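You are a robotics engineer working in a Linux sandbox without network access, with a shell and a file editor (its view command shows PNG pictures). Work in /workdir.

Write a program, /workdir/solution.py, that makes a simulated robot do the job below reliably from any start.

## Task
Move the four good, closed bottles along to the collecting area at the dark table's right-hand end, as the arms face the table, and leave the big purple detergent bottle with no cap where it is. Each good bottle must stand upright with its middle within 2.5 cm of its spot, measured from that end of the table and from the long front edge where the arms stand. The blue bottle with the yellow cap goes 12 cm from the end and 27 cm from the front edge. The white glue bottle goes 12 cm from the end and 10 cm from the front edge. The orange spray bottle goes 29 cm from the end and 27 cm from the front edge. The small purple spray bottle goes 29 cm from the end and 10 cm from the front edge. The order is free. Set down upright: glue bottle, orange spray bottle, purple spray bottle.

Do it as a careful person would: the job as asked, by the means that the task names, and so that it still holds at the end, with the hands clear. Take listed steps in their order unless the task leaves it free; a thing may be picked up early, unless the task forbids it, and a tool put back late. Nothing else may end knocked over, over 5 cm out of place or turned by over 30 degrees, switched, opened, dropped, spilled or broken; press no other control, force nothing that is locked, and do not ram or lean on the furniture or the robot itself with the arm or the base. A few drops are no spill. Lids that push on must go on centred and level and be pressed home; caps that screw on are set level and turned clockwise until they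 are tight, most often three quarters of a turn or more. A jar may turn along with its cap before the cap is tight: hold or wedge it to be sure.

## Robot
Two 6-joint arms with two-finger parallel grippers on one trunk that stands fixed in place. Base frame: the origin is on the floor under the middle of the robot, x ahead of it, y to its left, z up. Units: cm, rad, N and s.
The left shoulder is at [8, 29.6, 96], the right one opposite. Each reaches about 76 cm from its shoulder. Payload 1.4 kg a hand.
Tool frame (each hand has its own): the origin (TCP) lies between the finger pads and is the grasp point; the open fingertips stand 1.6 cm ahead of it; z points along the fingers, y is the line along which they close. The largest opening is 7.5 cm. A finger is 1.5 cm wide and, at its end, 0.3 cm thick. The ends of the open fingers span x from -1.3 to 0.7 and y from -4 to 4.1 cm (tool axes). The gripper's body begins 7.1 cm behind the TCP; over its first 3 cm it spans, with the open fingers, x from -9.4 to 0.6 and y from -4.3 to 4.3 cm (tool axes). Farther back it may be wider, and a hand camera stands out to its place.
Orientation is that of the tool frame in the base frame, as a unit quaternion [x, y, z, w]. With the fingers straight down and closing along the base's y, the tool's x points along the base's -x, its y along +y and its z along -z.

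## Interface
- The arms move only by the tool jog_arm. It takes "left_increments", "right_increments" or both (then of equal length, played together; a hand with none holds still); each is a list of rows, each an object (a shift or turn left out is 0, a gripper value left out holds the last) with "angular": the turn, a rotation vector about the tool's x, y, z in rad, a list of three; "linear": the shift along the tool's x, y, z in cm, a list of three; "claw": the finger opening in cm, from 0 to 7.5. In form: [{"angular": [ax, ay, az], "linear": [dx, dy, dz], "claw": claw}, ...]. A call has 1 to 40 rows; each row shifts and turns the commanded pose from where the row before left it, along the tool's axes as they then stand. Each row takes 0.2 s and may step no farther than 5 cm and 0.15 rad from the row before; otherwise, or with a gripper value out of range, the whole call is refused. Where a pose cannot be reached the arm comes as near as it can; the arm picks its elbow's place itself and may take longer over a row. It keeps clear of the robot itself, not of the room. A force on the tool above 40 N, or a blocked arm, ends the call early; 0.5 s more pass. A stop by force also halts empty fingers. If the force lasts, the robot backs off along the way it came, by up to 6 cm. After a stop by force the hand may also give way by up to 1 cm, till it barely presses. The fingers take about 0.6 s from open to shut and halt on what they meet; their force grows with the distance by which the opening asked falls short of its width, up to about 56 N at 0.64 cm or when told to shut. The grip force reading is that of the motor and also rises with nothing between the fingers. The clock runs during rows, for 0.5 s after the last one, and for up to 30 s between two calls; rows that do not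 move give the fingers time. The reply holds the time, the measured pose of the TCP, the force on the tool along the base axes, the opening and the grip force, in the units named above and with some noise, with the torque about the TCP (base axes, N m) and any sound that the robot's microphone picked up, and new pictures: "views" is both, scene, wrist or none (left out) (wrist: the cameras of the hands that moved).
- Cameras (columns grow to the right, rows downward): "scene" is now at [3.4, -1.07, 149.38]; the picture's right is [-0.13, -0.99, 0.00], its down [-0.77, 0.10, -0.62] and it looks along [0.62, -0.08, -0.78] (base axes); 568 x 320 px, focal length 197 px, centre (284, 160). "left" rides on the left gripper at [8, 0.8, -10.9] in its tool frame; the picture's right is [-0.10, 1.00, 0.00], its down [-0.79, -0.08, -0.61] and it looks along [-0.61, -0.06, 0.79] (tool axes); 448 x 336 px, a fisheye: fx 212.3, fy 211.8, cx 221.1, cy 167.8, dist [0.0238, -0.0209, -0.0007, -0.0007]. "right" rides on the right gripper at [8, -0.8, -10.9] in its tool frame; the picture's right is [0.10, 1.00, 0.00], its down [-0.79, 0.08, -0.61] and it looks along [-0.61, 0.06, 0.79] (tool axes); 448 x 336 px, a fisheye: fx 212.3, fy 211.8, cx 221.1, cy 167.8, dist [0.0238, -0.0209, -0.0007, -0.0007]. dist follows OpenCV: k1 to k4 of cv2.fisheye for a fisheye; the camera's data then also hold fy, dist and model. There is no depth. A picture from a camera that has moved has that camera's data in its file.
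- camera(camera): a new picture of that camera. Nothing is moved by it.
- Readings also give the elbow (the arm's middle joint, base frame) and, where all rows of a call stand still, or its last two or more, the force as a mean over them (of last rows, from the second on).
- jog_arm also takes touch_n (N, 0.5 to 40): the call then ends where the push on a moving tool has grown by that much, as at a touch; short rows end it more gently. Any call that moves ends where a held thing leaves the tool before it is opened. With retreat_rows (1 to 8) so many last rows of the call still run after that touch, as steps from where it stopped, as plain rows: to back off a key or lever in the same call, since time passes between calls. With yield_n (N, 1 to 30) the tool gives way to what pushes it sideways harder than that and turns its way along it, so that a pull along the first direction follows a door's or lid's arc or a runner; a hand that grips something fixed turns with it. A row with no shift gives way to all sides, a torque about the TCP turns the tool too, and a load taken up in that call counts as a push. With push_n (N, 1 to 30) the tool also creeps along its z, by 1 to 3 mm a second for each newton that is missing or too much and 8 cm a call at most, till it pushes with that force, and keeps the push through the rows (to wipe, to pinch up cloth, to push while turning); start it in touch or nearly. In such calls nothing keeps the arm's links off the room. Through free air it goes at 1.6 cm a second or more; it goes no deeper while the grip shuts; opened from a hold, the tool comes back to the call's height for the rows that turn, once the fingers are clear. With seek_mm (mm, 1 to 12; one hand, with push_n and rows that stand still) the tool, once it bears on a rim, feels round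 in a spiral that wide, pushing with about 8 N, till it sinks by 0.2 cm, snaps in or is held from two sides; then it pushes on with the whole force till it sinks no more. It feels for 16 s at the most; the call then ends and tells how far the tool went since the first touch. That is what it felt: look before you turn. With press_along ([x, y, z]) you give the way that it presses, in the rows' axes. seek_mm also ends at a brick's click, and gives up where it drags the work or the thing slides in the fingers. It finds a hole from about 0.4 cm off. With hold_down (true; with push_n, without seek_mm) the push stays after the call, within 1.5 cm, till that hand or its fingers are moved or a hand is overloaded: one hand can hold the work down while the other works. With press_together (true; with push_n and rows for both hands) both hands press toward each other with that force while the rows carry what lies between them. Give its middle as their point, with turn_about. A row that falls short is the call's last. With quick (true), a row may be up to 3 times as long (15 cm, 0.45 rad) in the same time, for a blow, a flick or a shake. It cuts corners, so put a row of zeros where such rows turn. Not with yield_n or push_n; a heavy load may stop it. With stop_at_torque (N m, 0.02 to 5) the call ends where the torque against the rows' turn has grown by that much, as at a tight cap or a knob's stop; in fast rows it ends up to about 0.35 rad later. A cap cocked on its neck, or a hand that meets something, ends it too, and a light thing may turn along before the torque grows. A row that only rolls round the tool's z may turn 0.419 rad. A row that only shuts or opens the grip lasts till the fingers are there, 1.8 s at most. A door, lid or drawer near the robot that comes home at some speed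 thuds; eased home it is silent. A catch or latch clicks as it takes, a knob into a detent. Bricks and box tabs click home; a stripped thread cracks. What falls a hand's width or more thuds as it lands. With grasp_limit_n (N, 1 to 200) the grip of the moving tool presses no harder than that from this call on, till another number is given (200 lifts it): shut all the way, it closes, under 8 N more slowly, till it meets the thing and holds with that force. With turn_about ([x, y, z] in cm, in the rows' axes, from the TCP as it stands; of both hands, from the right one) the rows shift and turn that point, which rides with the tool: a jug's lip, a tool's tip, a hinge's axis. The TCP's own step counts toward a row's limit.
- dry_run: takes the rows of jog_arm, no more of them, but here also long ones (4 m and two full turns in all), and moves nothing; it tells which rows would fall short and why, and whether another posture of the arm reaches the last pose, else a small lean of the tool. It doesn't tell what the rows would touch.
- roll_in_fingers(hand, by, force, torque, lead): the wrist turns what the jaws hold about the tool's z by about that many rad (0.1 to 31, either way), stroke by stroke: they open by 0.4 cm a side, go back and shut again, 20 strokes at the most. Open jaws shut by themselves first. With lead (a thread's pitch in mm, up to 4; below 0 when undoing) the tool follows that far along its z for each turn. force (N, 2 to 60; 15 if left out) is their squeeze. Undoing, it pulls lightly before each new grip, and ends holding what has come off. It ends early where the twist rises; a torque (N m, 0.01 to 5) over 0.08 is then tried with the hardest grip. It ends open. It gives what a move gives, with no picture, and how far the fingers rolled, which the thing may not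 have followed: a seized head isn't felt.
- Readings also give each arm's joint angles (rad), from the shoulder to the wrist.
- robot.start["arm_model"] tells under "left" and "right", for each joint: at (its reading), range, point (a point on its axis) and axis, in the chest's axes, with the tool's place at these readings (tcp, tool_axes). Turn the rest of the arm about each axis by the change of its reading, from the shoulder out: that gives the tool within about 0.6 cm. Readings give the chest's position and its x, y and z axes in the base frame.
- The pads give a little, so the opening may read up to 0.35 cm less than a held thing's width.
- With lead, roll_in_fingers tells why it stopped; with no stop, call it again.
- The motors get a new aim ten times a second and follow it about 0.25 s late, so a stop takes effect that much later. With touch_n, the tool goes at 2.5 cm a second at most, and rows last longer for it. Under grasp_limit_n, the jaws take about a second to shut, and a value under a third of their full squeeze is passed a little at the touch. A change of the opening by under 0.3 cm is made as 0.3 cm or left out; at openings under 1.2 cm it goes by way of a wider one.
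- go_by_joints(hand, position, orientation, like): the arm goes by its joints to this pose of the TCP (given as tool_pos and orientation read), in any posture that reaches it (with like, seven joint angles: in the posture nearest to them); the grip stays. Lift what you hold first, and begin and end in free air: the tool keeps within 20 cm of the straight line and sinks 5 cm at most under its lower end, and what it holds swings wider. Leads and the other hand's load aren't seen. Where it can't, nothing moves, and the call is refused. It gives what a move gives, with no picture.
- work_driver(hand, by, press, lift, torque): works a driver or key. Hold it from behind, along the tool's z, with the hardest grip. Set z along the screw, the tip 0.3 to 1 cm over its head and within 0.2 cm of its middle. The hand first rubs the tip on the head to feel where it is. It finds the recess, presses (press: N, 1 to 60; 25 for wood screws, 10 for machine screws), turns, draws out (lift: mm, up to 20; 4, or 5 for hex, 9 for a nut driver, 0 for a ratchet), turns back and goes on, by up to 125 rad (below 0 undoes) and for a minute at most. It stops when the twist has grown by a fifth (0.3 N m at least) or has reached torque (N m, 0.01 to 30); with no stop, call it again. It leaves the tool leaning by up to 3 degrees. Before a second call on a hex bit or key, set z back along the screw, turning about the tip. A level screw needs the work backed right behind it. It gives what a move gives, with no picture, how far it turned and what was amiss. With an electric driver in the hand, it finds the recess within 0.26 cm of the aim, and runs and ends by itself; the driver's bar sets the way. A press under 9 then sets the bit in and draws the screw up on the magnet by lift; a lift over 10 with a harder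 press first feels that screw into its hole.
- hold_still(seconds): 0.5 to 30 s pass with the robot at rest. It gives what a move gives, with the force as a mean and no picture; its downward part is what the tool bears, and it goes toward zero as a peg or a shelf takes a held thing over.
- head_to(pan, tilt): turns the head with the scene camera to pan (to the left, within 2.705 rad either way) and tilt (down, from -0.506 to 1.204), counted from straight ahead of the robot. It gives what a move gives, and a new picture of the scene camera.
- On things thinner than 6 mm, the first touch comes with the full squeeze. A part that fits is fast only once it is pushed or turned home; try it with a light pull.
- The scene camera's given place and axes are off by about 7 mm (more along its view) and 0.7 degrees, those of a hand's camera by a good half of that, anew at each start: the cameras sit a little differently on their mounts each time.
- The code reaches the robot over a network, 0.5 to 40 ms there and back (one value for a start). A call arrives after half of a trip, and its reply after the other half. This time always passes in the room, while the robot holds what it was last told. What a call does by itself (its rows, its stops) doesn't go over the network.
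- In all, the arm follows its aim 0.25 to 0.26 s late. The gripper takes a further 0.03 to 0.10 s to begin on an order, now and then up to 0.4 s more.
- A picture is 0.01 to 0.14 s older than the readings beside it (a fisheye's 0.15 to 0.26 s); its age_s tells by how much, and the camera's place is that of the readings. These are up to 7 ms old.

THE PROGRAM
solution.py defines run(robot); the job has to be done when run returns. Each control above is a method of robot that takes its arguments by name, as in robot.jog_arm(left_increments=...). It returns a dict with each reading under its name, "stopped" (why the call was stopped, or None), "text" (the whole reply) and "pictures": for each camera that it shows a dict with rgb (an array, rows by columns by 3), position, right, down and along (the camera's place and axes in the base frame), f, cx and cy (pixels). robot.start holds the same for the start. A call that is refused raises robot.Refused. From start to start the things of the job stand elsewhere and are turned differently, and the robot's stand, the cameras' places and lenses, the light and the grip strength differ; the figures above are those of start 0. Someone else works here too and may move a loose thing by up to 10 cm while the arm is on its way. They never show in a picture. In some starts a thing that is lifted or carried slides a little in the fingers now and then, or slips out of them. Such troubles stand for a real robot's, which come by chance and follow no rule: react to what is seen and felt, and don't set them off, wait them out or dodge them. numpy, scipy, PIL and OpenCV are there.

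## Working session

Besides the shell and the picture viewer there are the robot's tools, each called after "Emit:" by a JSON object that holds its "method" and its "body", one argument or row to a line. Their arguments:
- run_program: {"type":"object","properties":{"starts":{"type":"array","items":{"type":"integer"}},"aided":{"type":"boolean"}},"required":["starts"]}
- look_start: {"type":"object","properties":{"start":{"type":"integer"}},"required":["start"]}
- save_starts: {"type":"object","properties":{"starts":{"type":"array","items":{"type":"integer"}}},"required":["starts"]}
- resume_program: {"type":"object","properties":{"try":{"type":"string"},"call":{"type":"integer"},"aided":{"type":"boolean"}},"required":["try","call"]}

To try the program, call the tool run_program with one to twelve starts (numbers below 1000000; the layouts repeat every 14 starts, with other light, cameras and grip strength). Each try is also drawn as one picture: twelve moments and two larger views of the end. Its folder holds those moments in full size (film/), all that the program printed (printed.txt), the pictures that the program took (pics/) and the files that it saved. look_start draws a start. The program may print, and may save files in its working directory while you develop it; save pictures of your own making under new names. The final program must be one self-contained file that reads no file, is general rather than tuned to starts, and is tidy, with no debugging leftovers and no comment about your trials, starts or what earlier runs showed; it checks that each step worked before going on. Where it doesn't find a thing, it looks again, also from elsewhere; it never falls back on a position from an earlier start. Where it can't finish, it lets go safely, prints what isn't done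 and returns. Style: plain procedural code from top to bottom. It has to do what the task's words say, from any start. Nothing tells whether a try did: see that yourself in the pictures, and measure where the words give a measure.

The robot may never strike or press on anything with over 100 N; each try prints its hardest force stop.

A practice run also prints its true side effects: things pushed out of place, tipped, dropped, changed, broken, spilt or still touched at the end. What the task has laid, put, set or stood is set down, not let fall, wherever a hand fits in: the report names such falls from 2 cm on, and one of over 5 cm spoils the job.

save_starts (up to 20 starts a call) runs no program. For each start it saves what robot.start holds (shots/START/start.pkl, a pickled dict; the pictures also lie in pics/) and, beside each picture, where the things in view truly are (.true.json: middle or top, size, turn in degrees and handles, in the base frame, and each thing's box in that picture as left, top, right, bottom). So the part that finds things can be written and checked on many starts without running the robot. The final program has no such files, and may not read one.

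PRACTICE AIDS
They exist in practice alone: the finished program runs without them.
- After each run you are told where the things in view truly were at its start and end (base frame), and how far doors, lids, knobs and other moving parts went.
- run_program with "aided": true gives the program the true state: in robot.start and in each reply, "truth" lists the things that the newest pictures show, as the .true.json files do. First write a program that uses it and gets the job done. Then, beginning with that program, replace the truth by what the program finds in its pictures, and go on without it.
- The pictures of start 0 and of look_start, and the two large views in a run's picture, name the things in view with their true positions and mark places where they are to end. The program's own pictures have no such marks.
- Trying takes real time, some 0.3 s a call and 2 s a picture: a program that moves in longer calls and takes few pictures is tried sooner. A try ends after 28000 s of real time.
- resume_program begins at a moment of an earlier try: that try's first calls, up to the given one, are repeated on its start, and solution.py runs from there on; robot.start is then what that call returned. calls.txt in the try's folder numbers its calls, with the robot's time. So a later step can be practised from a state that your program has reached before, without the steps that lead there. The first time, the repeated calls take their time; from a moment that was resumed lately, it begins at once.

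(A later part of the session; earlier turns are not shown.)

```bash
cd /workdir/dev && cat build.sh && wc -l *.py && cat kin.py shapes.py vision.py
```

```text
#!/bin/bash
cd /workdir/dev
if [ "$1" = final ]; then cat kin.py shapes.py vision.py plan.py move.py job.py | grep -v '#DEV' > ../solution.py
else cat kin.py shapes.py vision.py plan.py move.py job.py devlog.py > ../solution.py; fi
python3 -m py_compile ../solution.py && wc -l ../solution.py
   52 base.py
   31 cam.py
   55 devlog.py
   25 e1.py
   42 e2.py
   71 e3.py
    9 e4.py
   16 hist.py
  238 job.py
   91 kin.py
   27 lib.py
   19 margins.py
   11 mont.py
   70 move.py
   12 near.py
  163 plan.py
   82 refine.py
   36 refine2.py
   32 replay.py
   91 shapes.py
    9 show.py
   26 simplan.py
   11 t1.py
   18 t10.py
   17 t2.py
   22 t3.py
   15 t4.py
    7 t5.py
    8 t6.py
   23 t7.py
   17 t8.py
   19 t9.py
  222 vision.py
 1587 total
"""Moves the four closed bottles to their spots at the right-hand end of the dark table."""
import cv2
import numpy as np
from scipy.ndimage import map_coordinates, maximum_filter
from scipy.spatial import cKDTree
from scipy.spatial.transform import Rotation

# Lengths are in cm, angles in rad, forces in N. A hand pose is (x, y, z, heading, pitch): the
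# fingers point along the heading, pitched down by the pitch, and close along a level line.

UP = np.array([0.0, 0.0, 1.0])
DEG = np.pi / 180
TABLE_Z = 80.0
TABLE_DEPTH = 38.4  # of the dark top; the depth that it seems to have gives the scale for the spots
OPEN = 7.5

ARM_BASE = {"left": np.array([6.0, 30.0, 96.0]), "right": np.array([6.0, -30.0, 96.0])}
SHOULDER_OUT, UPPER_ARM, FOREARM, WRIST_LINK, HAND_LENGTH, HAND_CRANK = 2.0, 26.4, 25.22, 7.38, 16.68, 4.33
FULL_STRETCH = 50.8  # from the shoulder to the wrist, with the elbow still a little bent
JOINT_LOW = np.array([-1.5, -1.0, 0.1, -1.28, -1.51, -2.0])
JOINT_HIGH = np.array([1.5, 2.0, 2.76, 1.76, 1.51, 2.0])
JOINT_STIFFNESS = np.array([8000.0, 8000.0, 8000.0, 1000.0, 1000.0, 1000.0])  # N cm / rad
PARK = {"left": np.array([23.0, 51.0, 104.0, 50 * DEG, 55 * DEG]),
        "right": np.array([26.0, -44.0, 104.0, -35 * DEG, 55 * DEG])}


# ---------------------------------------------------------------- arm geometry

def wrap(angle, period=2 * np.pi):
    return (angle + period / 2) % period - period / 2


def dot(a, b):
    return np.sum(a * b, axis=-1)


def level(heading):
    """The level unit vector with this heading."""
    return np.stack([np.cos(heading), np.sin(heading), np.zeros_like(heading)], axis=-1)


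def tool_axes(poses):
    """The tool's x, y and z (as columns) for hand poses."""
    heading, pitch = poses[..., 3], poses[..., 4, None]
    z = np.cos(pitch) * level(heading) - np.sin(pitch) * UP
    y = level(heading + np.pi / 2)
    return np.stack([np.cross(y, z), y, z], axis=-1)


def joints_for(hand, tcp, axes):
    """Turn, shoulder, elbow and wrist pitch, yaw and roll. Of a place out of reach, the height is kept."""
    x, z = axes[..., 0], axes[..., 2]
    wrist = tcp - HAND_LENGTH * z - HAND_CRANK * x - ARM_BASE[hand]
    turn = np.arctan2(wrist[:, 1], wrist[:, 0])
    out, side = level(turn), level(turn + np.pi / 2)
    lean = np.arctan2(dot(z, out), z[:, 2]) % (2 * np.pi)
    high = wrist[:, 2] - WRIST_LINK * np.cos(lean)
    far = np.minimum(dot(wrist, out) - SHOULDER_OUT - WRIST_LINK * np.sin(lean), np.sqrt(np.abs(FULL_STRETCH ** 2 - high ** 2)))
    elbow = np.arccos(np.clip((far ** 2 + high ** 2 - UPPER_ARM ** 2 - FOREARM ** 2) / (2 * UPPER_ARM * FOREARM), -1, 1))
    shoulder = np.arctan2(far, high) - np.arctan2(FOREARM * np.sin(elbow), UPPER_ARM + FOREARM * np.cos(elbow))
    unrolled = np.cos(lean)[:, None] * out - np.sin(lean)[:, None] * UP
    roll = np.arctan2(dot(np.cross(unrolled, x), z), dot(unrolled, x))
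    return np.stack([turn, shoulder, elbow, lean - shoulder - elbow, np.arcsin(np.clip(dot(z, side), -1, 1)), roll], axis=1)


def arm_chain(hand, joints):
    """A point on each joint, the joints' axes, the TCP and the tool's axes."""
    out, side = level(joints[:, 0]), level(joints[:, 0] + np.pi / 2)
    leans = np.cumsum(joints[:, 1:4], axis=1).T[..., None]
    links = np.sin(leans) * out + np.cos(leans) * UP
    shoulder = ARM_BASE[hand] + SHOULDER_OUT * out
    elbow = shoulder + UPPER_ARM * links[0]
    pitch = elbow + FOREARM * links[1]
    wrist = pitch + WRIST_LINK * links[2]
    yaw, roll = joints[:, 4, None], joints[:, 5, None]
    z = np.cos(yaw) * links[2] + np.sin(yaw) * side
    unrolled = np.cross(side, links[2])
    x = np.cos(roll) * unrolled + np.sin(roll) * np.cross(z, unrolled)
    points = np.stack([shoulder - SHOULDER_OUT * out, shoulder, elbow, pitch, wrist, wrist], axis=1)
    hinges = np.stack([np.broadcast_to(UP, z.shape), side, side, side, -unrolled, z], axis=1)
    return points, hinges, wrist + HAND_LENGTH * z + HAND_CRANK * x, np.stack([x, np.cross(z, x), z], axis=-1)


def pose_joints(hand, poses):
    return joints_for(hand, poses[:, :3], tool_axes(poses))


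def give_under(hand, joints, load):
    """How far the soft joints have to be commanded past their places to bear a weight at the TCP."""
    points, hinges, tcp, _ = arm_chain(hand, joints)
    return dot(hinges, np.cross(tcp[:, None] - points, UP)) * np.reshape(load, (-1, 1)) / JOINT_STIFFNESS


# ---------------------------------------------------------------- the bottles
# A bottle's own frame: z up its neck from its foot, x along its wide side (to a sprayer's nozzle).
# Its place on the table is (x, y, yaw) of that frame. Its shape is a list of (colour, rings).

def oval(power):
    """Points round a unit outline that is the more square the higher the power."""
    angle = np.linspace(0, 2 * np.pi, 24, endpoint=False)
    return [np.sign(v) * np.abs(v) ** (2 / power) for v in (np.cos(angle), np.sin(angle))]


def stack(*rows):
    """Level rings from rows of (height, half width, half thickness, squareness)."""
    return np.array([np.stack([a * oval(n)[0], b * oval(n)[1], np.full(24, z)], axis=1) for z, a, b, n in rows])


def bar(*rows):
    """Upright rings along x from rows of (x, bottom, top, half thickness)."""
    u, v = oval(6)
    return np.array([np.stack([np.full(24, x), b * u, (low + high + (high - low) * v) / 2], axis=1) for x, low, high, b in rows])


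def sprayer(colour):
    return [(colour, stack((0.1, 4.05, 2.55, 2.6), (1, 4.25, 2.6, 2.6), (7, 4.25, 2.55, 2.7), (9, 3.9, 2.35, 2.3),
                           (11, 2.75, 1.85, 2.3), (13, 1.6, 1.6, 2), (14.5, 1.3, 1.25, 2), (16.4, 1.3, 1.3, 2))),
            ("orange", stack((16.4, 1.57, 1.57, 2), (18.2, 1.57, 1.57, 2))),
            ("orange", stack((18.2, 1.1, 1.1, 2), (19.45, 1.1, 1.1, 2))),
            ("white", bar((-3.65, 18.35, 19.95, 1.25), (-3.05, 18.2, 22.0, 1.3), (-2.05, 18.85, 22.45, 1.3),
                          (1.0, 19.3, 22.5, 1.3), (4.4, 20.35, 22.5, 1.27))),
            ("orange", bar((4.5, 20.6, 22.15, 0.85), (5.65, 20.6, 22.15, 0.85)))]


SHAPES = {
    "blue bottle": [
        ("blue", stack((0.1, 5.25, 3.0, 2.75), (1, 5.6, 3.3, 2.7), (5, 5.5, 3.3, 2.7), (9, 4.8, 3.05, 2.6), (12, 5.3, 3.2, 2.8),
                       (15, 5.7, 3.3, 2.7), (16.5, 5.6, 3.25, 2.55), (17.7, 5.1, 2.95, 2.55), (18.7, 4.4, 2.65, 2.5),
                       (20.4, 3.28, 2.55, 2.25), (21.8, 2.35, 2.3, 2), (22.9, 2.25, 2.25, 2))),
        ("yellow", stack((22.9, 2.5, 2.5, 2), (26.6, 2.5, 2.5, 2)))],
    "glue bottle": [
        ("white", stack((0.1, 3.1, 1.9, 3), (0.8, 3.33, 2.0, 3), (8.5, 3.37, 2.03, 3), (10, 3.1, 1.9, 2.8), (11.5, 2.1, 1.6, 2.4),
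                        (12.5, 1.42, 1.4, 2), (13.2, 1.25, 1.25, 2))),
        ("purple", stack((13.2, 1.43, 1.43, 2), (14.65, 1.43, 1.43, 2))),
        ("purple", stack((14.65, 0.75, 0.75, 2), (17.5, 0.25, 0.25, 2)))],
    "orange sprayer": sprayer("orange"),
    "purple sprayer": sprayer("purple"),
    "detergent": [
        ("purple", stack((0.1, 7.9, 4.3, 3), (1, 8.25, 4.6, 3), (11.5, 8.25, 4.6, 3), (18.5, 7.5, 3.7, 3), (23.5, 3.8, 2.7, 2.3))),
        ("purple", stack((23.5, 2.5, 2.5, 2), (25.6, 2.5, 2.5, 2)))],
}

# spot: from the table's end and from its front edge. grip: height and width of what the fingers take.
# middle: how far the middle lies from the neck. flat: the grip is on flat sides, else on a round cap.
JOBS = {
    "blue bottle": {"spot": (12, 27), "grip": (24.7, 4.82), "play": 1.0, "middle": 0.0, "flat": False, "weight": 11.0, "pitch": 35},
    "orange sprayer": {"spot": (29, 27), "grip": (20.7, 2.4), "play": 1.0, "middle": 0.65, "flat": True, "weight": 5.5, "pitch": 55},
    "glue bottle": {"spot": (12, 10), "grip": (13.95, 2.83), "play": 0.7, "middle": 0.0, "flat": False, "weight": 2.8, "pitch": 30},
    "purple sprayer": {"spot": (29, 10), "grip": (20.7, 2.4), "play": 1.0, "middle": 0.65, "flat": True, "weight": 5.5, "pitch": 55},
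}


def placed(points, x, y, yaw, z=TABLE_Z):
    """Points of a bottle's own frame in the base frame; the places may be arrays."""
    c, s = np.cos(yaw), np.sin(yaw)
    u, v, w = points[..., 0], points[..., 1], points[..., 2]
    return np.stack(np.broadcast_arrays(x + c * u - s * v, y + s * u + c * v, z + w), axis=-1)


def skin(name, gap):
    """Points on a bottle's surface, about this far apart."""
    points = np.vstack([np.linspace(a, b, 2 + int(np.abs(b - a).max() / 0.5)).reshape(-1, 3)
                        for _, rings in SHAPES[name] for a, b in zip(rings, rings[1:])])
    return points[np.unique(np.round(points / gap), axis=0, return_index=True)[1]]


SKIN = {name: skin(name, 1.0) for name in SHAPES}
HULL = {name: skin(name, 5.0) for name in JOBS}


def middle_of(name, place):
    return place[:2] + JOBS[name]["middle"] * level(place[2])[:2]


def spot_of(world, name):
    """Where a bottle's middle is to end. The world holds the places of the bottles and of the table's corner."""
    from_end, from_front = JOBS[name]["spot"]
    return placed(np.array([from_front * world["table"][3] / TABLE_DEPTH, from_end, 0.0]), *world["table"][:3])[:2]


def off_spot(world, name):
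    return np.linalg.norm(middle_of(name, world[name]) - spot_of(world, name))


# ---------------------------------------------------------------- seeing

# Hue and half its range in degrees, and the least saturation.
HUES = {"yellow": (46, 12, 0.5), "orange": (24, 14, 0.55), "blue": (217, 14, 0.5), "purple": (278, 24, 0.35)}
COLOURS = list(HUES) + ["white"]


def ramp(value, low, high):
    return np.clip((value - low) / (high - low), 0, 1)


def view_of(picture):
    """A picture with, for each pixel, how much it is of each bottle colour, and its tones for finding edges."""
    rgb = cv2.GaussianBlur(picture["rgb"].astype(np.float32) / 255, (0, 0), 0.6)
    hue, saturation, value = cv2.split(cv2.cvtColor(rgb, cv2.COLOR_RGB2HSV))
    maps = [ramp(np.abs(wrap(hue - middle, 360)), 1.4 * half, 0.8 * half) * ramp(saturation, least - 0.12, least + 0.08)
            * ramp(value, 0.05, 0.12) for middle, half, least in HUES.values()]
    maps.append(ramp(saturation, 0.4, 0.25) * ramp(value, 0.2, 0.4))
    if "dist" in picture:  # in the shadow of the hand, a cap or a head is too dark to tell its colour
        for colour, darkest in (("yellow", 0.12), ("purple", 0.12), ("white", 0.3)):
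            maps[COLOURS.index(colour)] = np.maximum(maps[COLOURS.index(colour)], 0.55 * ramp(value, darkest + 0.08, darkest))
    logs = np.log(rgb + 0.06)
    light = logs.mean(axis=2, keepdims=True)
    return {**picture, "maps": np.array(maps), "tones": np.moveaxis(0.6 * light + 1.5 * (logs - light), 2, 0)}


def project(view, points):
    """Pixel columns and rows of points in the base frame."""
    x, y, z = np.moveaxis((points - view["position"]) @ np.array([view["right"], view["down"], view["along"]]).T, -1, 0)
    scale = 1 / np.maximum(z, 1e-3)
    if "dist" in view:
        radius = np.hypot(x, y) + 1e-9
        angle = np.minimum(np.arctan2(radius, z), 1.5)
        scale = angle * np.polyval([*view["dist"][::-1], 1.0], angle ** 2) / radius
    return np.stack([view["cx"] + view["f"] * x * scale, view["cy"] + view.get("fy", view["f"]) * y * scale], axis=-1)


def sample(image, pixels):
    return map_coordinates(image, [pixels[..., 1], pixels[..., 0]], order=1, mode="nearest")


def colour_at(view, colours, pixels):
    """How much each pixel is of the colour (an index into COLOURS) given for it."""
    return map_coordinates(view["maps"], np.broadcast_arrays(colours, pixels[..., 1], pixels[..., 0]), order=1)


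def outline(view, name, origin, axes):
    """The visible borders of a bottle's parts: points in its own frame, outward normals in the picture, colours."""
    slabs = [(COLOURS.index(colour), np.vstack(pair)) for colour, rings in SHAPES[name] for pair in zip(rings, rings[1:])]
    eye = (view["position"] - origin) @ axes
    slabs.sort(key=lambda slab: -np.linalg.norm((slab[1].mean(axis=0) - eye) * [1, 1, 4]))
    height, width = view["rgb"].shape[:2]
    labels = np.full((height, width), -1, np.int8)
    found = []
    for colour, corners in slabs:
        pixels = np.clip(project(view, origin + corners @ axes.T), -2000, 2000)
        first = cv2.convexHull(pixels.astype(np.float32), returnPoints=False)[:, 0]
        cv2.fillConvexPoly(labels, np.round(16 * pixels[first]).astype(np.int32), colour, shift=4)
        second = np.roll(first, -1)
        edges = pixels[second] - pixels[first]
        lengths = np.linalg.norm(edges, axis=1) + 1e-9
        walk = np.interp(np.arange(0, lengths.sum(), 3.0 if "dist" in view else 1.5), np.r_[0, lengths.cumsum()], np.arange(len(first) + 1))
        edge, share = walk.astype(int), (walk % 1)[:, None]
        found.append(np.column_stack([(1 - share) * corners[first[edge]] + share * corners[second[edge]],
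                                      (edges[:, ::-1] * [1, -1] / lengths[:, None])[edge], np.full(len(edge), colour)]))
    found = np.vstack(found)
    pixels = project(view, origin + found[:, :3] @ axes.T)
    inner, outer = (map_coordinates(labels, (pixels + side * found[:, 3:5]).T[::-1], order=0, cval=-2) for side in (-1.2, 1.6))
    found = found[(inner == found[:, 5]) & (outer != inner) & (outer != -2)]
    return found[:, :3], found[:, 3:5], found[:, 5].astype(int)


def edge_strength(view, pixels, normals, colours, step, zoom):
    """How much contrast, and how much of the right colour, there is across an outline, over so many pixels each way.

    zoom is the number of pixels to a cm: seen from near, a bottle's glossy rim is wide and has little colour."""
    contrast = np.linalg.norm([sample(tone, pixels + step * normals) - sample(tone, pixels - step * normals) for tone in view["tones"]], axis=0)
    inside = np.maximum(*(colour_at(view, colours, pixels - deep * normals) for deep in (step + 0.8, max(step + 0.8, 0.45 * zoom))))
    outside = colour_at(view, colours, pixels + (step + 1.1) * normals) * np.where(colours == COLOURS.index("white"), 0.3, 0.7)
    return contrast / (contrast + 0.3), inside * (1 - outside)


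def fit_outline(view, name, origin, axes, spread, reaches):
    """Shifts and turns a bottle until its outline lies on the picture's edges, searching so many pixels each round.

    spread is how far it may be from the guess, along and about the base axes, turned about the place of the grip.
    Gives its origin, its axes and the share of the outline that was found."""
    pivot = np.array([0, 0, JOBS[name]["grip"][0] if "dist" in view else 0.0])
    total, match = np.zeros(6), 0.0
    for reach in reaches:
        points, normals, colours = outline(view, name, origin, axes)
        if len(points) < 12:
            return origin, axes, 0.0
        centre, arms = origin + axes @ pivot, (points - pivot) @ axes.T
        pixels = project(view, centre + arms)
        offsets = np.arange(-reach, reach + 0.01, 0.25 if reach < 4 else 0.5)
        zoom = view["f"] / np.linalg.norm(centre - view["position"])
        contrast, belongs = edge_strength(view, pixels[:, None] + offsets[:, None] * normals[:, None], normals[:, None], colours[:, None],
                                          max(0.9, 0.09 * zoom), zoom)
        peaks = (contrast >= np.roll(contrast, 1, axis=1)) & (contrast >= np.roll(contrast, -1, axis=1))
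        peaks[:, [0, -1]] = False
        strength = peaks * contrast * belongs
        best = (strength * (1 - 0.5 * (offsets / reach) ** 2)).argmax(axis=1)
        gaps, weights = offsets[best], ramp(strength[np.arange(len(best)), best], 0.08, 0.35)
        moves = [*np.eye(3), *(np.cross(axis, arms) for axis in np.eye(3))]
        slopes = np.stack([dot(project(view, centre + arms + 0.01 * move) - pixels, normals) / 0.01 for move in moves], axis=1)
        change = np.zeros(6)
        for _ in range(5):
            trust = weights / (1 + ((gaps - slopes @ change) / (0.3 + 0.25 * reach)) ** 2) ** 2
            change = np.linalg.solve((slopes.T * trust) @ slopes / 6 + np.diag(spread ** -2.0), (slopes.T * trust) @ gaps / 6 - total / spread ** 2)
        total += change
        axes = Rotation.from_rotvec(change[3:]).as_matrix() @ axes
        origin = centre + change[:3] - axes @ pivot
        hits = weights * (np.abs(gaps - slopes @ change) < (2.0 if "dist" in view else 1.0))
        match = (hits.mean() + np.mean([hits[colours == colour].mean() for colour in set(colours)])) / 2
    return origin, axes, match


def upright(place):
    """Origin and axes of a bottle that stands at (x, y, yaw)."""
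    return np.array([place[0], place[1], TABLE_Z]), Rotation.from_rotvec(place[2] * UP).as_matrix()


def place_of(origin, axes):
    return np.array([origin[0], origin[1], np.arctan2(axes[1, 0], axes[0, 0])])


def best_shift(view, name, origin, axes, shifts):
    """Of these shifts of a bottle, the one that brings most of its outline onto borders of its colours."""
    points, normals, colours = outline(view, name, origin, axes)
    if len(points) < 12:
        return np.zeros(3)
    some = slice(None, None, 1 + len(points) // 120)
    points, normals, colours = origin + points[some] @ axes.T, normals[some], colours[some]
    zoom = view["f"] / np.linalg.norm(points.mean(axis=0) - view["position"])
    contrast, belongs = edge_strength(view, project(view, points + shifts[:, None]), normals, colours, 2.5 if "dist" in view else 1.2, zoom)
    return shifts[((contrast * (0.15 + belongs)) @ (np.bincount(colours)[colours] ** -0.5)).argmax()]


def grid(*ranges):
    return np.stack(np.meshgrid(*ranges, indexing="ij"), axis=-1).reshape(-1, len(ranges))


STANDING = np.array([5, 5, 0.01, 0.001, 0.001, 1.0])
# Heights on the side that faces the head camera at which each colour of a bottle is sure to show: (height, radius).
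MARKS = {
    "blue bottle": {"yellow": [(24.5, 2.0), (26.6, 0)], "blue": [(16.5, 3.2), (19, 2.8), (21, 2.4)]},
    "glue bottle": {"purple": [(14.2, 1.2), (15.3, 0.3)], "white": [(7.5, 2.0), (9.5, 2.0), (11, 1.7), (12, 1.4)]},
    "orange sprayer": {"white": [(21.5, 0.8), (22.5, 0)], "orange": [(8, 2.5), (11, 2.0), (13.5, 1.5), (17, 1.6)]},
    "purple sprayer": {"white": [(21.5, 0.8), (22.5, 0)], "orange": [(17, 1.6)], "purple": [(8, 2.5), (11, 2.0), (13.5, 1.5)]},
    "detergent": {"purple": [(12, 4.5), (15, 4.5), (18, 4.5), (21, 4.5), (24, 2.5), (26, 1.0), (26.5, -2.0)]},
}


def candidates(view, name, count):
    """Places on the table where the colours of a bottle show at their heights, best first."""
    xs, ys = np.arange(30, 95, 0.5), np.arange(-52, 80, 0.5)
    spots = grid(xs, ys, [TABLE_Z])
    facing = level(np.arctan2(*(view["position"] - spots).T[1::-1]))
    score = 1.0
    for colour, marks in MARKS[name].items():
        score = score * np.mean([sample(view["maps"][COLOURS.index(colour)], project(view, spots + height * UP + radius * facing))
                                 for height, radius in marks], axis=0)
    score = cv2.GaussianBlur(score.reshape(len(xs), len(ys)), (0, 0), 4.0 if name == "detergent" else 1.5)
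    peaks = np.flatnonzero((score == maximum_filter(score, 9)) & (score > max(0.02, 0.08 * score.max())))
    return spots[peaks[np.argsort(-score.flat[peaks])][:count], :2]


def find_standing(view, name):
    """A bottle's place on the table in the head camera's picture, and how well its outline matches there."""
    trials = []
    near = np.arange(-2, 2.1, 0.5) * (2 if name == "detergent" else 1)
    for xy in candidates(view, name, 10 if name == "glue bottle" else 4):
        for yaw in np.arange(0, 360 if "sprayer" in name else 180, 30) * DEG:
            origin, axes = upright([*xy, yaw])
            origin = origin + best_shift(view, name, origin, axes, grid(near, near, [0]))
            trials.append(fit_outline(view, name, origin, axes, STANDING, (3, 2)))
    trials = [fit_outline(view, name, origin, axes, STANDING, (2.5, 2, 1.5, 1.5)) for origin, axes, _ in sorted(trials, key=lambda t: -t[2])[:4]]
    origin, axes, match = max(trials, key=lambda trial: trial[2], default=(*upright([0, 0, 0]), 0.0))
    return place_of(origin, axes), match


def find_ahead(view, name, origin, axes, within):
    """A bottle's origin and axes in a hand camera's picture, searched within so many cm of a guess, and the match."""
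    ahead = origin + JOBS[name]["grip"][0] * UP - view["position"]
    ahead /= np.linalg.norm(ahead)
    side = level(np.arctan2(ahead[1], ahead[0]) + np.pi / 2)
    across = np.linspace(-within, within, 21)
    shifts = grid(np.linspace(-within, within, 7), across, across[4:-4]) @ np.array([ahead, side, np.cross(ahead, side)])
    origin = origin + best_shift(view, name, origin, axes, shifts)
    return fit_outline(view, name, origin, axes, np.array([3, 3, 3, 0.07, 0.07, 0.3]), (9, 7, 5, 4, 3, 3))


def strongest_step(view, image, start, heading, offsets, stations):
    """The line on the table's plane across which an image falls most, searched from start along about this heading.

    Gives a point on it, the heading across it and the size of the step."""
    lines = []
    for turn in heading + np.arange(-6, 6.1, 0.2) * DEG:
        points = start + offsets[:, None, None] * level(turn) + stations[:, None] * level(turn + np.pi / 2)
        values = sample(image, project(view, points))
        steps = np.sort(values[:-10] - values[10:], axis=1)[:, len(stations) // 8:-len(stations) // 4].mean(axis=1)
        lines.append((start + offsets[5 + steps.argmax()] * level(turn), turn, steps.max()))
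    return max(lines, key=lambda line: line[2])


def find_table(view):
    """The table's right front corner (x, y, yaw) with the depth that the table seems to have, and how plainly they show.

    The front edge is wooden; at the end and at the back the dark top gives way to lighter or warmer things."""
    red, green, blue = cv2.split(np.log(cv2.GaussianBlur(view["rgb"].astype(np.float32) / 255, (0, 0), 0.6) + 0.06))
    warmth, light = red - blue, (red + green + blue) / 3
    front, yaw, front_step = strongest_step(view, warmth + 0.3 * light, TABLE_Z * UP, 0.0, np.arange(20, 60, 0.1), np.arange(-25, 30.0))
    depth, length = level(yaw), level(yaw + np.pi / 2)
    top = project(view, front + grid(np.arange(3, 38.0), np.arange(-20, 10.0)) @ np.array([depth, length]))
    other = np.maximum(ramp(warmth - np.median(sample(warmth, top)), 0.03, 0.25), ramp(light - np.median(sample(light, top)), 0.35, 0.9))
    end, _, end_step = strongest_step(view, other, front + 16 * depth, yaw + np.pi / 2, np.arange(-65, -10, 0.1), np.arange(-13, 13, 0.5))
    corner = front + (dot(end - front, length) - 0.4) * length
    back, _, back_step = strongest_step(view, other, corner + 18 * length, yaw + np.pi, np.arange(-44, -34, 0.1), np.arange(-13, 13, 0.5))
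    return np.r_[corner[:2], yaw, dot(back - corner, depth)], min(3 * front_step, 1.5 * end_step, 2 * back_step)
```

```bash
cd /workdir/dev && cat plan.py move.py
```

```text
# ---------------------------------------------------------------- planning

# Balls (x, y, z, radius) that cover the hand, in tool axes: the fingers, the body and the camera's stalk.
HAND_BALLS = np.array([
    (-0.3, 4.0, 0.6, 1.2), (-0.3, -4.0, 0.6, 1.2), (-1.3, 4.4, -2.4, 2.0), (-1.3, -4.4, -2.4, 2.0),
    (-1.5, 4.6, -5.8, 2.4), (-1.5, -4.6, -5.8, 2.4), (-6.5, 4.2, -7.0, 2.8), (-6.5, -4.2, -7.0, 2.8),
    (-4.3, 0, -11, 3.4), (-4.3, 0, -15, 3.2), (-4.3, 0, -19, 3.4), (-10, 0, -17, 4.0),
    (1, 0, -12, 1.2), (4.5, 0, -12, 1.2), (8.3, 0, -11.8, 2.4)])
STAND_OFF = 11.0
LIFT = 2.2


def obstacles(world, but=None):
    points = [placed(SKIN[name], *world[name]) for name in SHAPES if name in world and name != but]
    return {"bottles": cKDTree(np.vstack(points + [np.zeros((1, 3))])), "table": world["table"]}


def strain(hand, poses, around, held=None):
    """A cost for each pose, for being near a joint's limit or near an obstacle; over 1000 it is impossible.

    held is (name, the bottle's yaw less the hand's heading) for a bottle in the hand."""
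    shape, poses = poses.shape[:-1], poses.reshape(-1, 5)
    joints = pose_joints(hand, poses)
    points, _, tcp, axes = arm_chain(hand, joints)
    both = np.stack([joints, joints + give_under(hand, joints, 1.15 * JOBS[held[0]]["weight"] if held else 0.0)])
    slack = np.minimum(both - JOINT_LOW, JOINT_HIGH - both).min(axis=(0, 2)) - 0.07
    bent = joints[:, 2] - 0.42
    forearm = np.linspace(points[:, 2], points[:, 3], 5, axis=1)
    centres = np.concatenate([poses[:, None, :3] + HAND_BALLS[:, :3] @ axes.transpose(0, 2, 1), forearm], axis=1)
    radii = np.r_[HAND_BALLS[:, 3], 6.0, np.full(4, 4.3)]
    room = (centres[..., 2] - radii).min(axis=1) - TABLE_Z + 1
    if held:
        x, y, z, heading = poses.T[:4, :, None]
        centres = np.concatenate([centres, placed(HULL[held[0]], x, y, heading + held[1], z - JOBS[held[0]]["grip"][0])], axis=1)
        radii = np.r_[radii, np.full(len(HULL[held[0]]), 0.7)]
        for inward in around["table"][2] + np.array([0, np.pi / 2]):
            room = np.minimum(room, (poses[:, :2] - around["table"][:2]) @ level(inward)[:2] - 2)
    room = np.minimum(room, (around["bottles"].query(centres, distance_upper_bound=11.0)[0] - radii).min(axis=1))
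    cost = np.clip(5 - room, 0, None) ** 2 + 60 * np.clip(0.3 - slack, 0, None) ** 2 + 50 * np.clip(0.45 - bent, 0, None) ** 2
    return (cost + 1000 * ((room < 0.5) | (slack < 0) | (bent < 0))).reshape(shape)


def route(hand, start, end, around, held=None):
    """Four way points from start to end and their cost. A held bottle stays level and low all the way."""
    rng = np.random.default_rng(0)
    spread = np.array([9, 9, 0, 0.35, 0] if held else [9, 9, 7, 0.35, 0.25])
    best = np.linspace(start, end, 4)
    for scale in (1.0, 1.0, 0.6, 0.35):
        ways = np.repeat(best[None], 50, axis=0)
        ways[1:, 1:3] += scale * spread * (0.8 * rng.normal(size=(49, 1, 5)) + 0.6 * rng.normal(size=(49, 2, 5)))
        costs = strain(hand, np.linspace(ways[:, :-1], ways[:, 1:], 12, axis=2), around, held).reshape(len(ways), -1)
        length = np.linalg.norm(np.diff(ways, axis=1) * [1, 1, 1, 15, 15], axis=2).sum(axis=1)
        costs = costs.max(axis=1) + 2 * costs.mean(axis=1) + 0.04 * length
        best = ways[costs.argmin()]
    return best, costs.min()


def backed_off(hand, poses, distance):
    """Poses moved back along the way by which the hand comes to a bottle and leaves it.

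    That way rises, and it curves round the bottle where the wrist would else have to bend too far."""
    heading, pitch = poses[..., 3], poses[..., 4]
    wrist = poses[..., :3] - ((distance + HAND_LENGTH) * np.cos(pitch))[..., None] * level(heading) - ARM_BASE[hand]
    bend = wrap(heading - np.arctan2(wrist[..., 1], wrist[..., 0]))
    heading = heading - 0.7 * ramp(distance, 0, 5) * (bend - np.clip(bend, -1.3, 1.3))
    slope = np.maximum(pitch, 20 * DEG)[..., None]
    tcp = poses[..., :3] + distance * (np.sin(slope) * UP - np.cos(slope) * level(heading))
    return np.concatenate([tcp, heading[..., None], pitch[..., None]], axis=-1)


def grips_at(name, xy, hand):
    """All the hand's poses worth trying on a bottle that stands there: pitches by headings."""
    job = JOBS[name]
    towards = np.arctan2(*(xy - ARM_BASE[hand][:2])[::-1])
    pitch, heading = np.meshgrid(np.arange(0, job["pitch"] + 1, 5) * DEG, towards + np.arange(-100, 101, 5) * DEG, indexing="ij")
    return np.stack(np.broadcast_arrays(xy[0], xy[1], TABLE_Z + job["grip"][0], heading, pitch), axis=-1), heading - towards


def access_cost(hand, grips, around, held):
    """The cost of coming to these grips with open fingers, and of holding the bottle there."""
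    coming = strain(hand, np.stack([backed_off(hand, grips, d) for d in np.linspace(0, STAND_OFF, 5)]), around).max(axis=0)
    return np.maximum(coming, strain(hand, grips + [0, 0, LIFT, 0, 0], around, held))


def grip_choices(world, name, hand, xy, failed):
    """The best pairs of poses to take a bottle and to stand it at xy: (cost, pick, put, held), cheapest first.

    Poses like those in failed, which did not get a bottle, cost more."""
    job, place, around = JOBS[name], world[name], obstacles(world, name)
    picks, swing = grips_at(name, place[:2], hand)
    pick_cost = 0.5 * swing ** 2 + 2 * (picks[..., 4] - job["pitch"] * DEG / 2) ** 2
    for pose in failed:
        pick_cost = pick_cost + 8 * np.exp(-np.sum(((picks - pose) / [3, 3, 3, 0.4, 0.25]) ** 2, axis=-1))
    if job["flat"]:
        skew = np.abs(wrap(picks[..., 3] - place[2]))
        skew = np.minimum(skew, 2.5 * (np.pi - skew) + 15 * DEG)
        pick_cost = pick_cost + (skew / (8 * DEG)) ** 2 + 1000 * (skew > 36 * DEG)
    pick_cost = pick_cost + access_cost(hand, picks, around, None)
    puts, swing = grips_at(name, xy, hand)
    choices = []
    for row, column in enumerate(pick_cost.argmin(axis=1)):
        if pick_cost[row, column] < 1000:
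            pick = picks[row, column]
            turn = wrap(place[2] - pick[3])
            held = (name, turn - wrap(turn, np.pi) if job["flat"] else turn)
            puts[row, :, :2] -= job["middle"] * level(puts[row, :, 3] + held[1])[:, :2]
            twist = (puts[row, :, 3] - pick[3]) ** 2 * np.exp(-np.linalg.norm(xy - place[:2]) / 6)
            put_cost = swing[row] ** 2 + 10 * twist + access_cost(hand, puts[row], around, held)
            choices.append((pick_cost[row, column] + put_cost.min(), pick, puts[row, put_cost.argmin()], held))
    return sorted((choice for choice in choices if choice[0] < 1000), key=lambda choice: choice[0])


def moved(world, name, put, held):
    return {**world, name: np.array([put[0], put[1], put[3] + held[1]])}


def plan_carry(world, name, hand, xy, failed):
    """The whole way of one hand that takes a bottle to xy, or None."""
    for cost, pick, put, held in grip_choices(world, name, hand, xy, failed)[:3]:
        lift = [0, 0, LIFT, 0, 0]
        carry, carry_cost = route(hand, pick + lift, put + lift, obstacles(world, name), held)
        come, come_cost = route(hand, PARK[hand], backed_off(hand, pick, STAND_OFF), obstacles(world))
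        leave_cost = route(hand, backed_off(hand, put, STAND_OFF), PARK[hand], obstacles(moved(world, name, put, held)))[1]
        if max(carry_cost, come_cost, leave_cost) < 1000:
            return {"name": name, "hand": hand, "pick": pick, "put": put, "held": held, "come": come,
                    "cost": cost + 0.3 * (carry_cost + come_cost + leave_cost)}
    return None


def cheapest(plans):
    return min((plan for plan in plans if plan), key=lambda plan: plan["cost"], default=None)


def plan_relay(world, name, failed):
    """The first of two carries, for a bottle that no hand can well take to its spot in one."""
    options = []
    for xy in placed(grid([10, 18], [29, 39, 49], [0]), *world["table"][:3])[:, :2]:
        for hand in ARM_BASE:
            for cost, _, put, held in grip_choices(world, name, hand, xy, failed)[:1]:
                for other in ARM_BASE:
                    for onward in grip_choices(moved(world, name, put, held), name, other, spot_of(world, name), [])[:1]:
                        options.append((cost + onward[0], hand, other, xy))
    for _, hand, other, xy in sorted(options, key=lambda option: option[0])[:4]:
        plan = plan_carry(world, name, hand, xy, failed)
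        onward = plan and plan_carry(moved(world, name, plan["put"], plan["held"]), name, other, spot_of(world, name), [])
        if onward:
            return {**plan, "cost": plan["cost"] + onward["cost"] + 4}
    return None


def plan_next(world, names, failed):
    """The next carry: of the first of these bottles that is easy to move, else the least hard one."""
    plans = []
    for name in names:
        plan = cheapest(plan_carry(world, name, hand, spot_of(world, name), failed) for hand in ARM_BASE)
        if plan is None or plan["cost"] > 20:
            plan = cheapest([plan, plan_relay(world, name, failed)])
        if plan and plan["cost"] <= 20:
            return plan
        plans.append(plan)
    return cheapest(plans)


# ---------------------------------------------------------------- moving a hand

def tool_place(reading, hand):
    return np.array(reading[hand + "_tool_pos"]), Rotation.from_quat(reading[hand + "_orientation"]).as_matrix()


def hand_pose(reading, hand):
    tcp, axes = tool_place(reading, hand)
    heading = np.arctan2(-axes[0, 1], axes[1, 1])
    return np.r_[tcp, heading, np.arctan2(-axes[2, 2], axes[:, 2] @ level(heading))]


def arm_state(reading, hand):
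    """What is kept of an arm: the pose it is to hold, the weight it bears, a trim of its joints, its last command."""
    return {"pose": hand_pose(reading, hand), "load": 0.0, "trim": np.zeros(6), "command": tool_place(reading, hand)}


def commands(hand, poses, loads, trims):
    """The places and axes to command, so that the soft arm comes to these poses with these weights on it."""
    joints = pose_joints(hand, poses)
    joints = np.clip(joints + give_under(hand, joints, loads) + trims, JOINT_LOW, JOINT_HIGH)
    return list(zip(*arm_chain(hand, joints)[2:]))


def drive(rig, hand, ways, step=3.0, load=None, trim=None):
    """Moves a hand through way points, by at most step cm a row, easing in and out. True if it went all the way."""
    arm = rig[hand]
    ways = np.vstack([arm["pose"], ways])
    load = arm["load"] if load is None else load
    trim = arm["trim"] if trim is None else trim
    along = np.r_[0, np.cumsum(np.linalg.norm(np.diff(ways, axis=0) * [1, 1, 1, 35, 35], axis=1) + 1e-6)]
    length = along[-1] + abs(load - arm["load"]) + 35 * np.abs(trim - arm["trim"]).max()
    share = (1 - np.cos(np.linspace(0, np.pi, int(length * np.pi / 2 / step) + 3)[1:])) / 2
    poses = np.stack([np.interp(share * along[-1], along, column) for column in ways.T], axis=1)
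    rows = []
    for tcp, axes in commands(hand, poses, arm["load"] + share * (load - arm["load"]), arm["trim"] + np.outer(share, trim - arm["trim"])):
        shift = (tcp - arm["command"][0]) @ arm["command"][1]
        turn = Rotation.from_matrix(arm["command"][1].T @ axes).as_rotvec()
        parts = 1 + int(max(np.linalg.norm(shift) / 4.9, np.linalg.norm(turn) / 0.145))
        rows += [{"linear": Rotation.from_rotvec(-turn * k / parts).apply(shift / parts).tolist(), "angular": (turn / parts).tolist()}
                 for k in range(parts)]
        arm["command"] = (tcp, axes)
    arm.update(pose=ways[-1], load=load, trim=trim)
    for first in range(0, len(rows), 40):
        rig["now"] = rig["robot"].jog_arm(**{hand + "_increments": rows[first:first + 40]})
        if rig["now"]["stopped"]:
            rig[hand] = arm_state(rig["now"], hand)
            return False
        if "short" in rig["now"]["text"]:
            arm["pose"] = hand_pose(rig["now"], hand)
            arm["command"] = commands(hand, arm["pose"][None], load, trim)[0]
            return False
    return True


def settle(rig, hand, within=0.3):
    """Trims the joints' commands until the hand reads as near its pose as their friction lets it."""
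    for _ in range(2):
        arm, (tcp, axes) = rig[hand], tool_place(rig["now"], hand)
        if np.linalg.norm(tcp - arm["pose"][:3]) < within:
            return
        miss = pose_joints(hand, arm["pose"][None])[0] - joints_for(hand, tcp[None], axes[None])[0]
        drive(rig, hand, arm["pose"], trim=np.clip(arm["trim"] + 0.8 * miss, -0.15, 0.15))


def set_fingers(rig, hand, opening):
    rig["now"] = rig["robot"].jog_arm(**{hand + "_increments": [{"claw": opening}, {}, {}]}, grasp_limit_n=40)
    return rig["now"][hand + "_width"]
```

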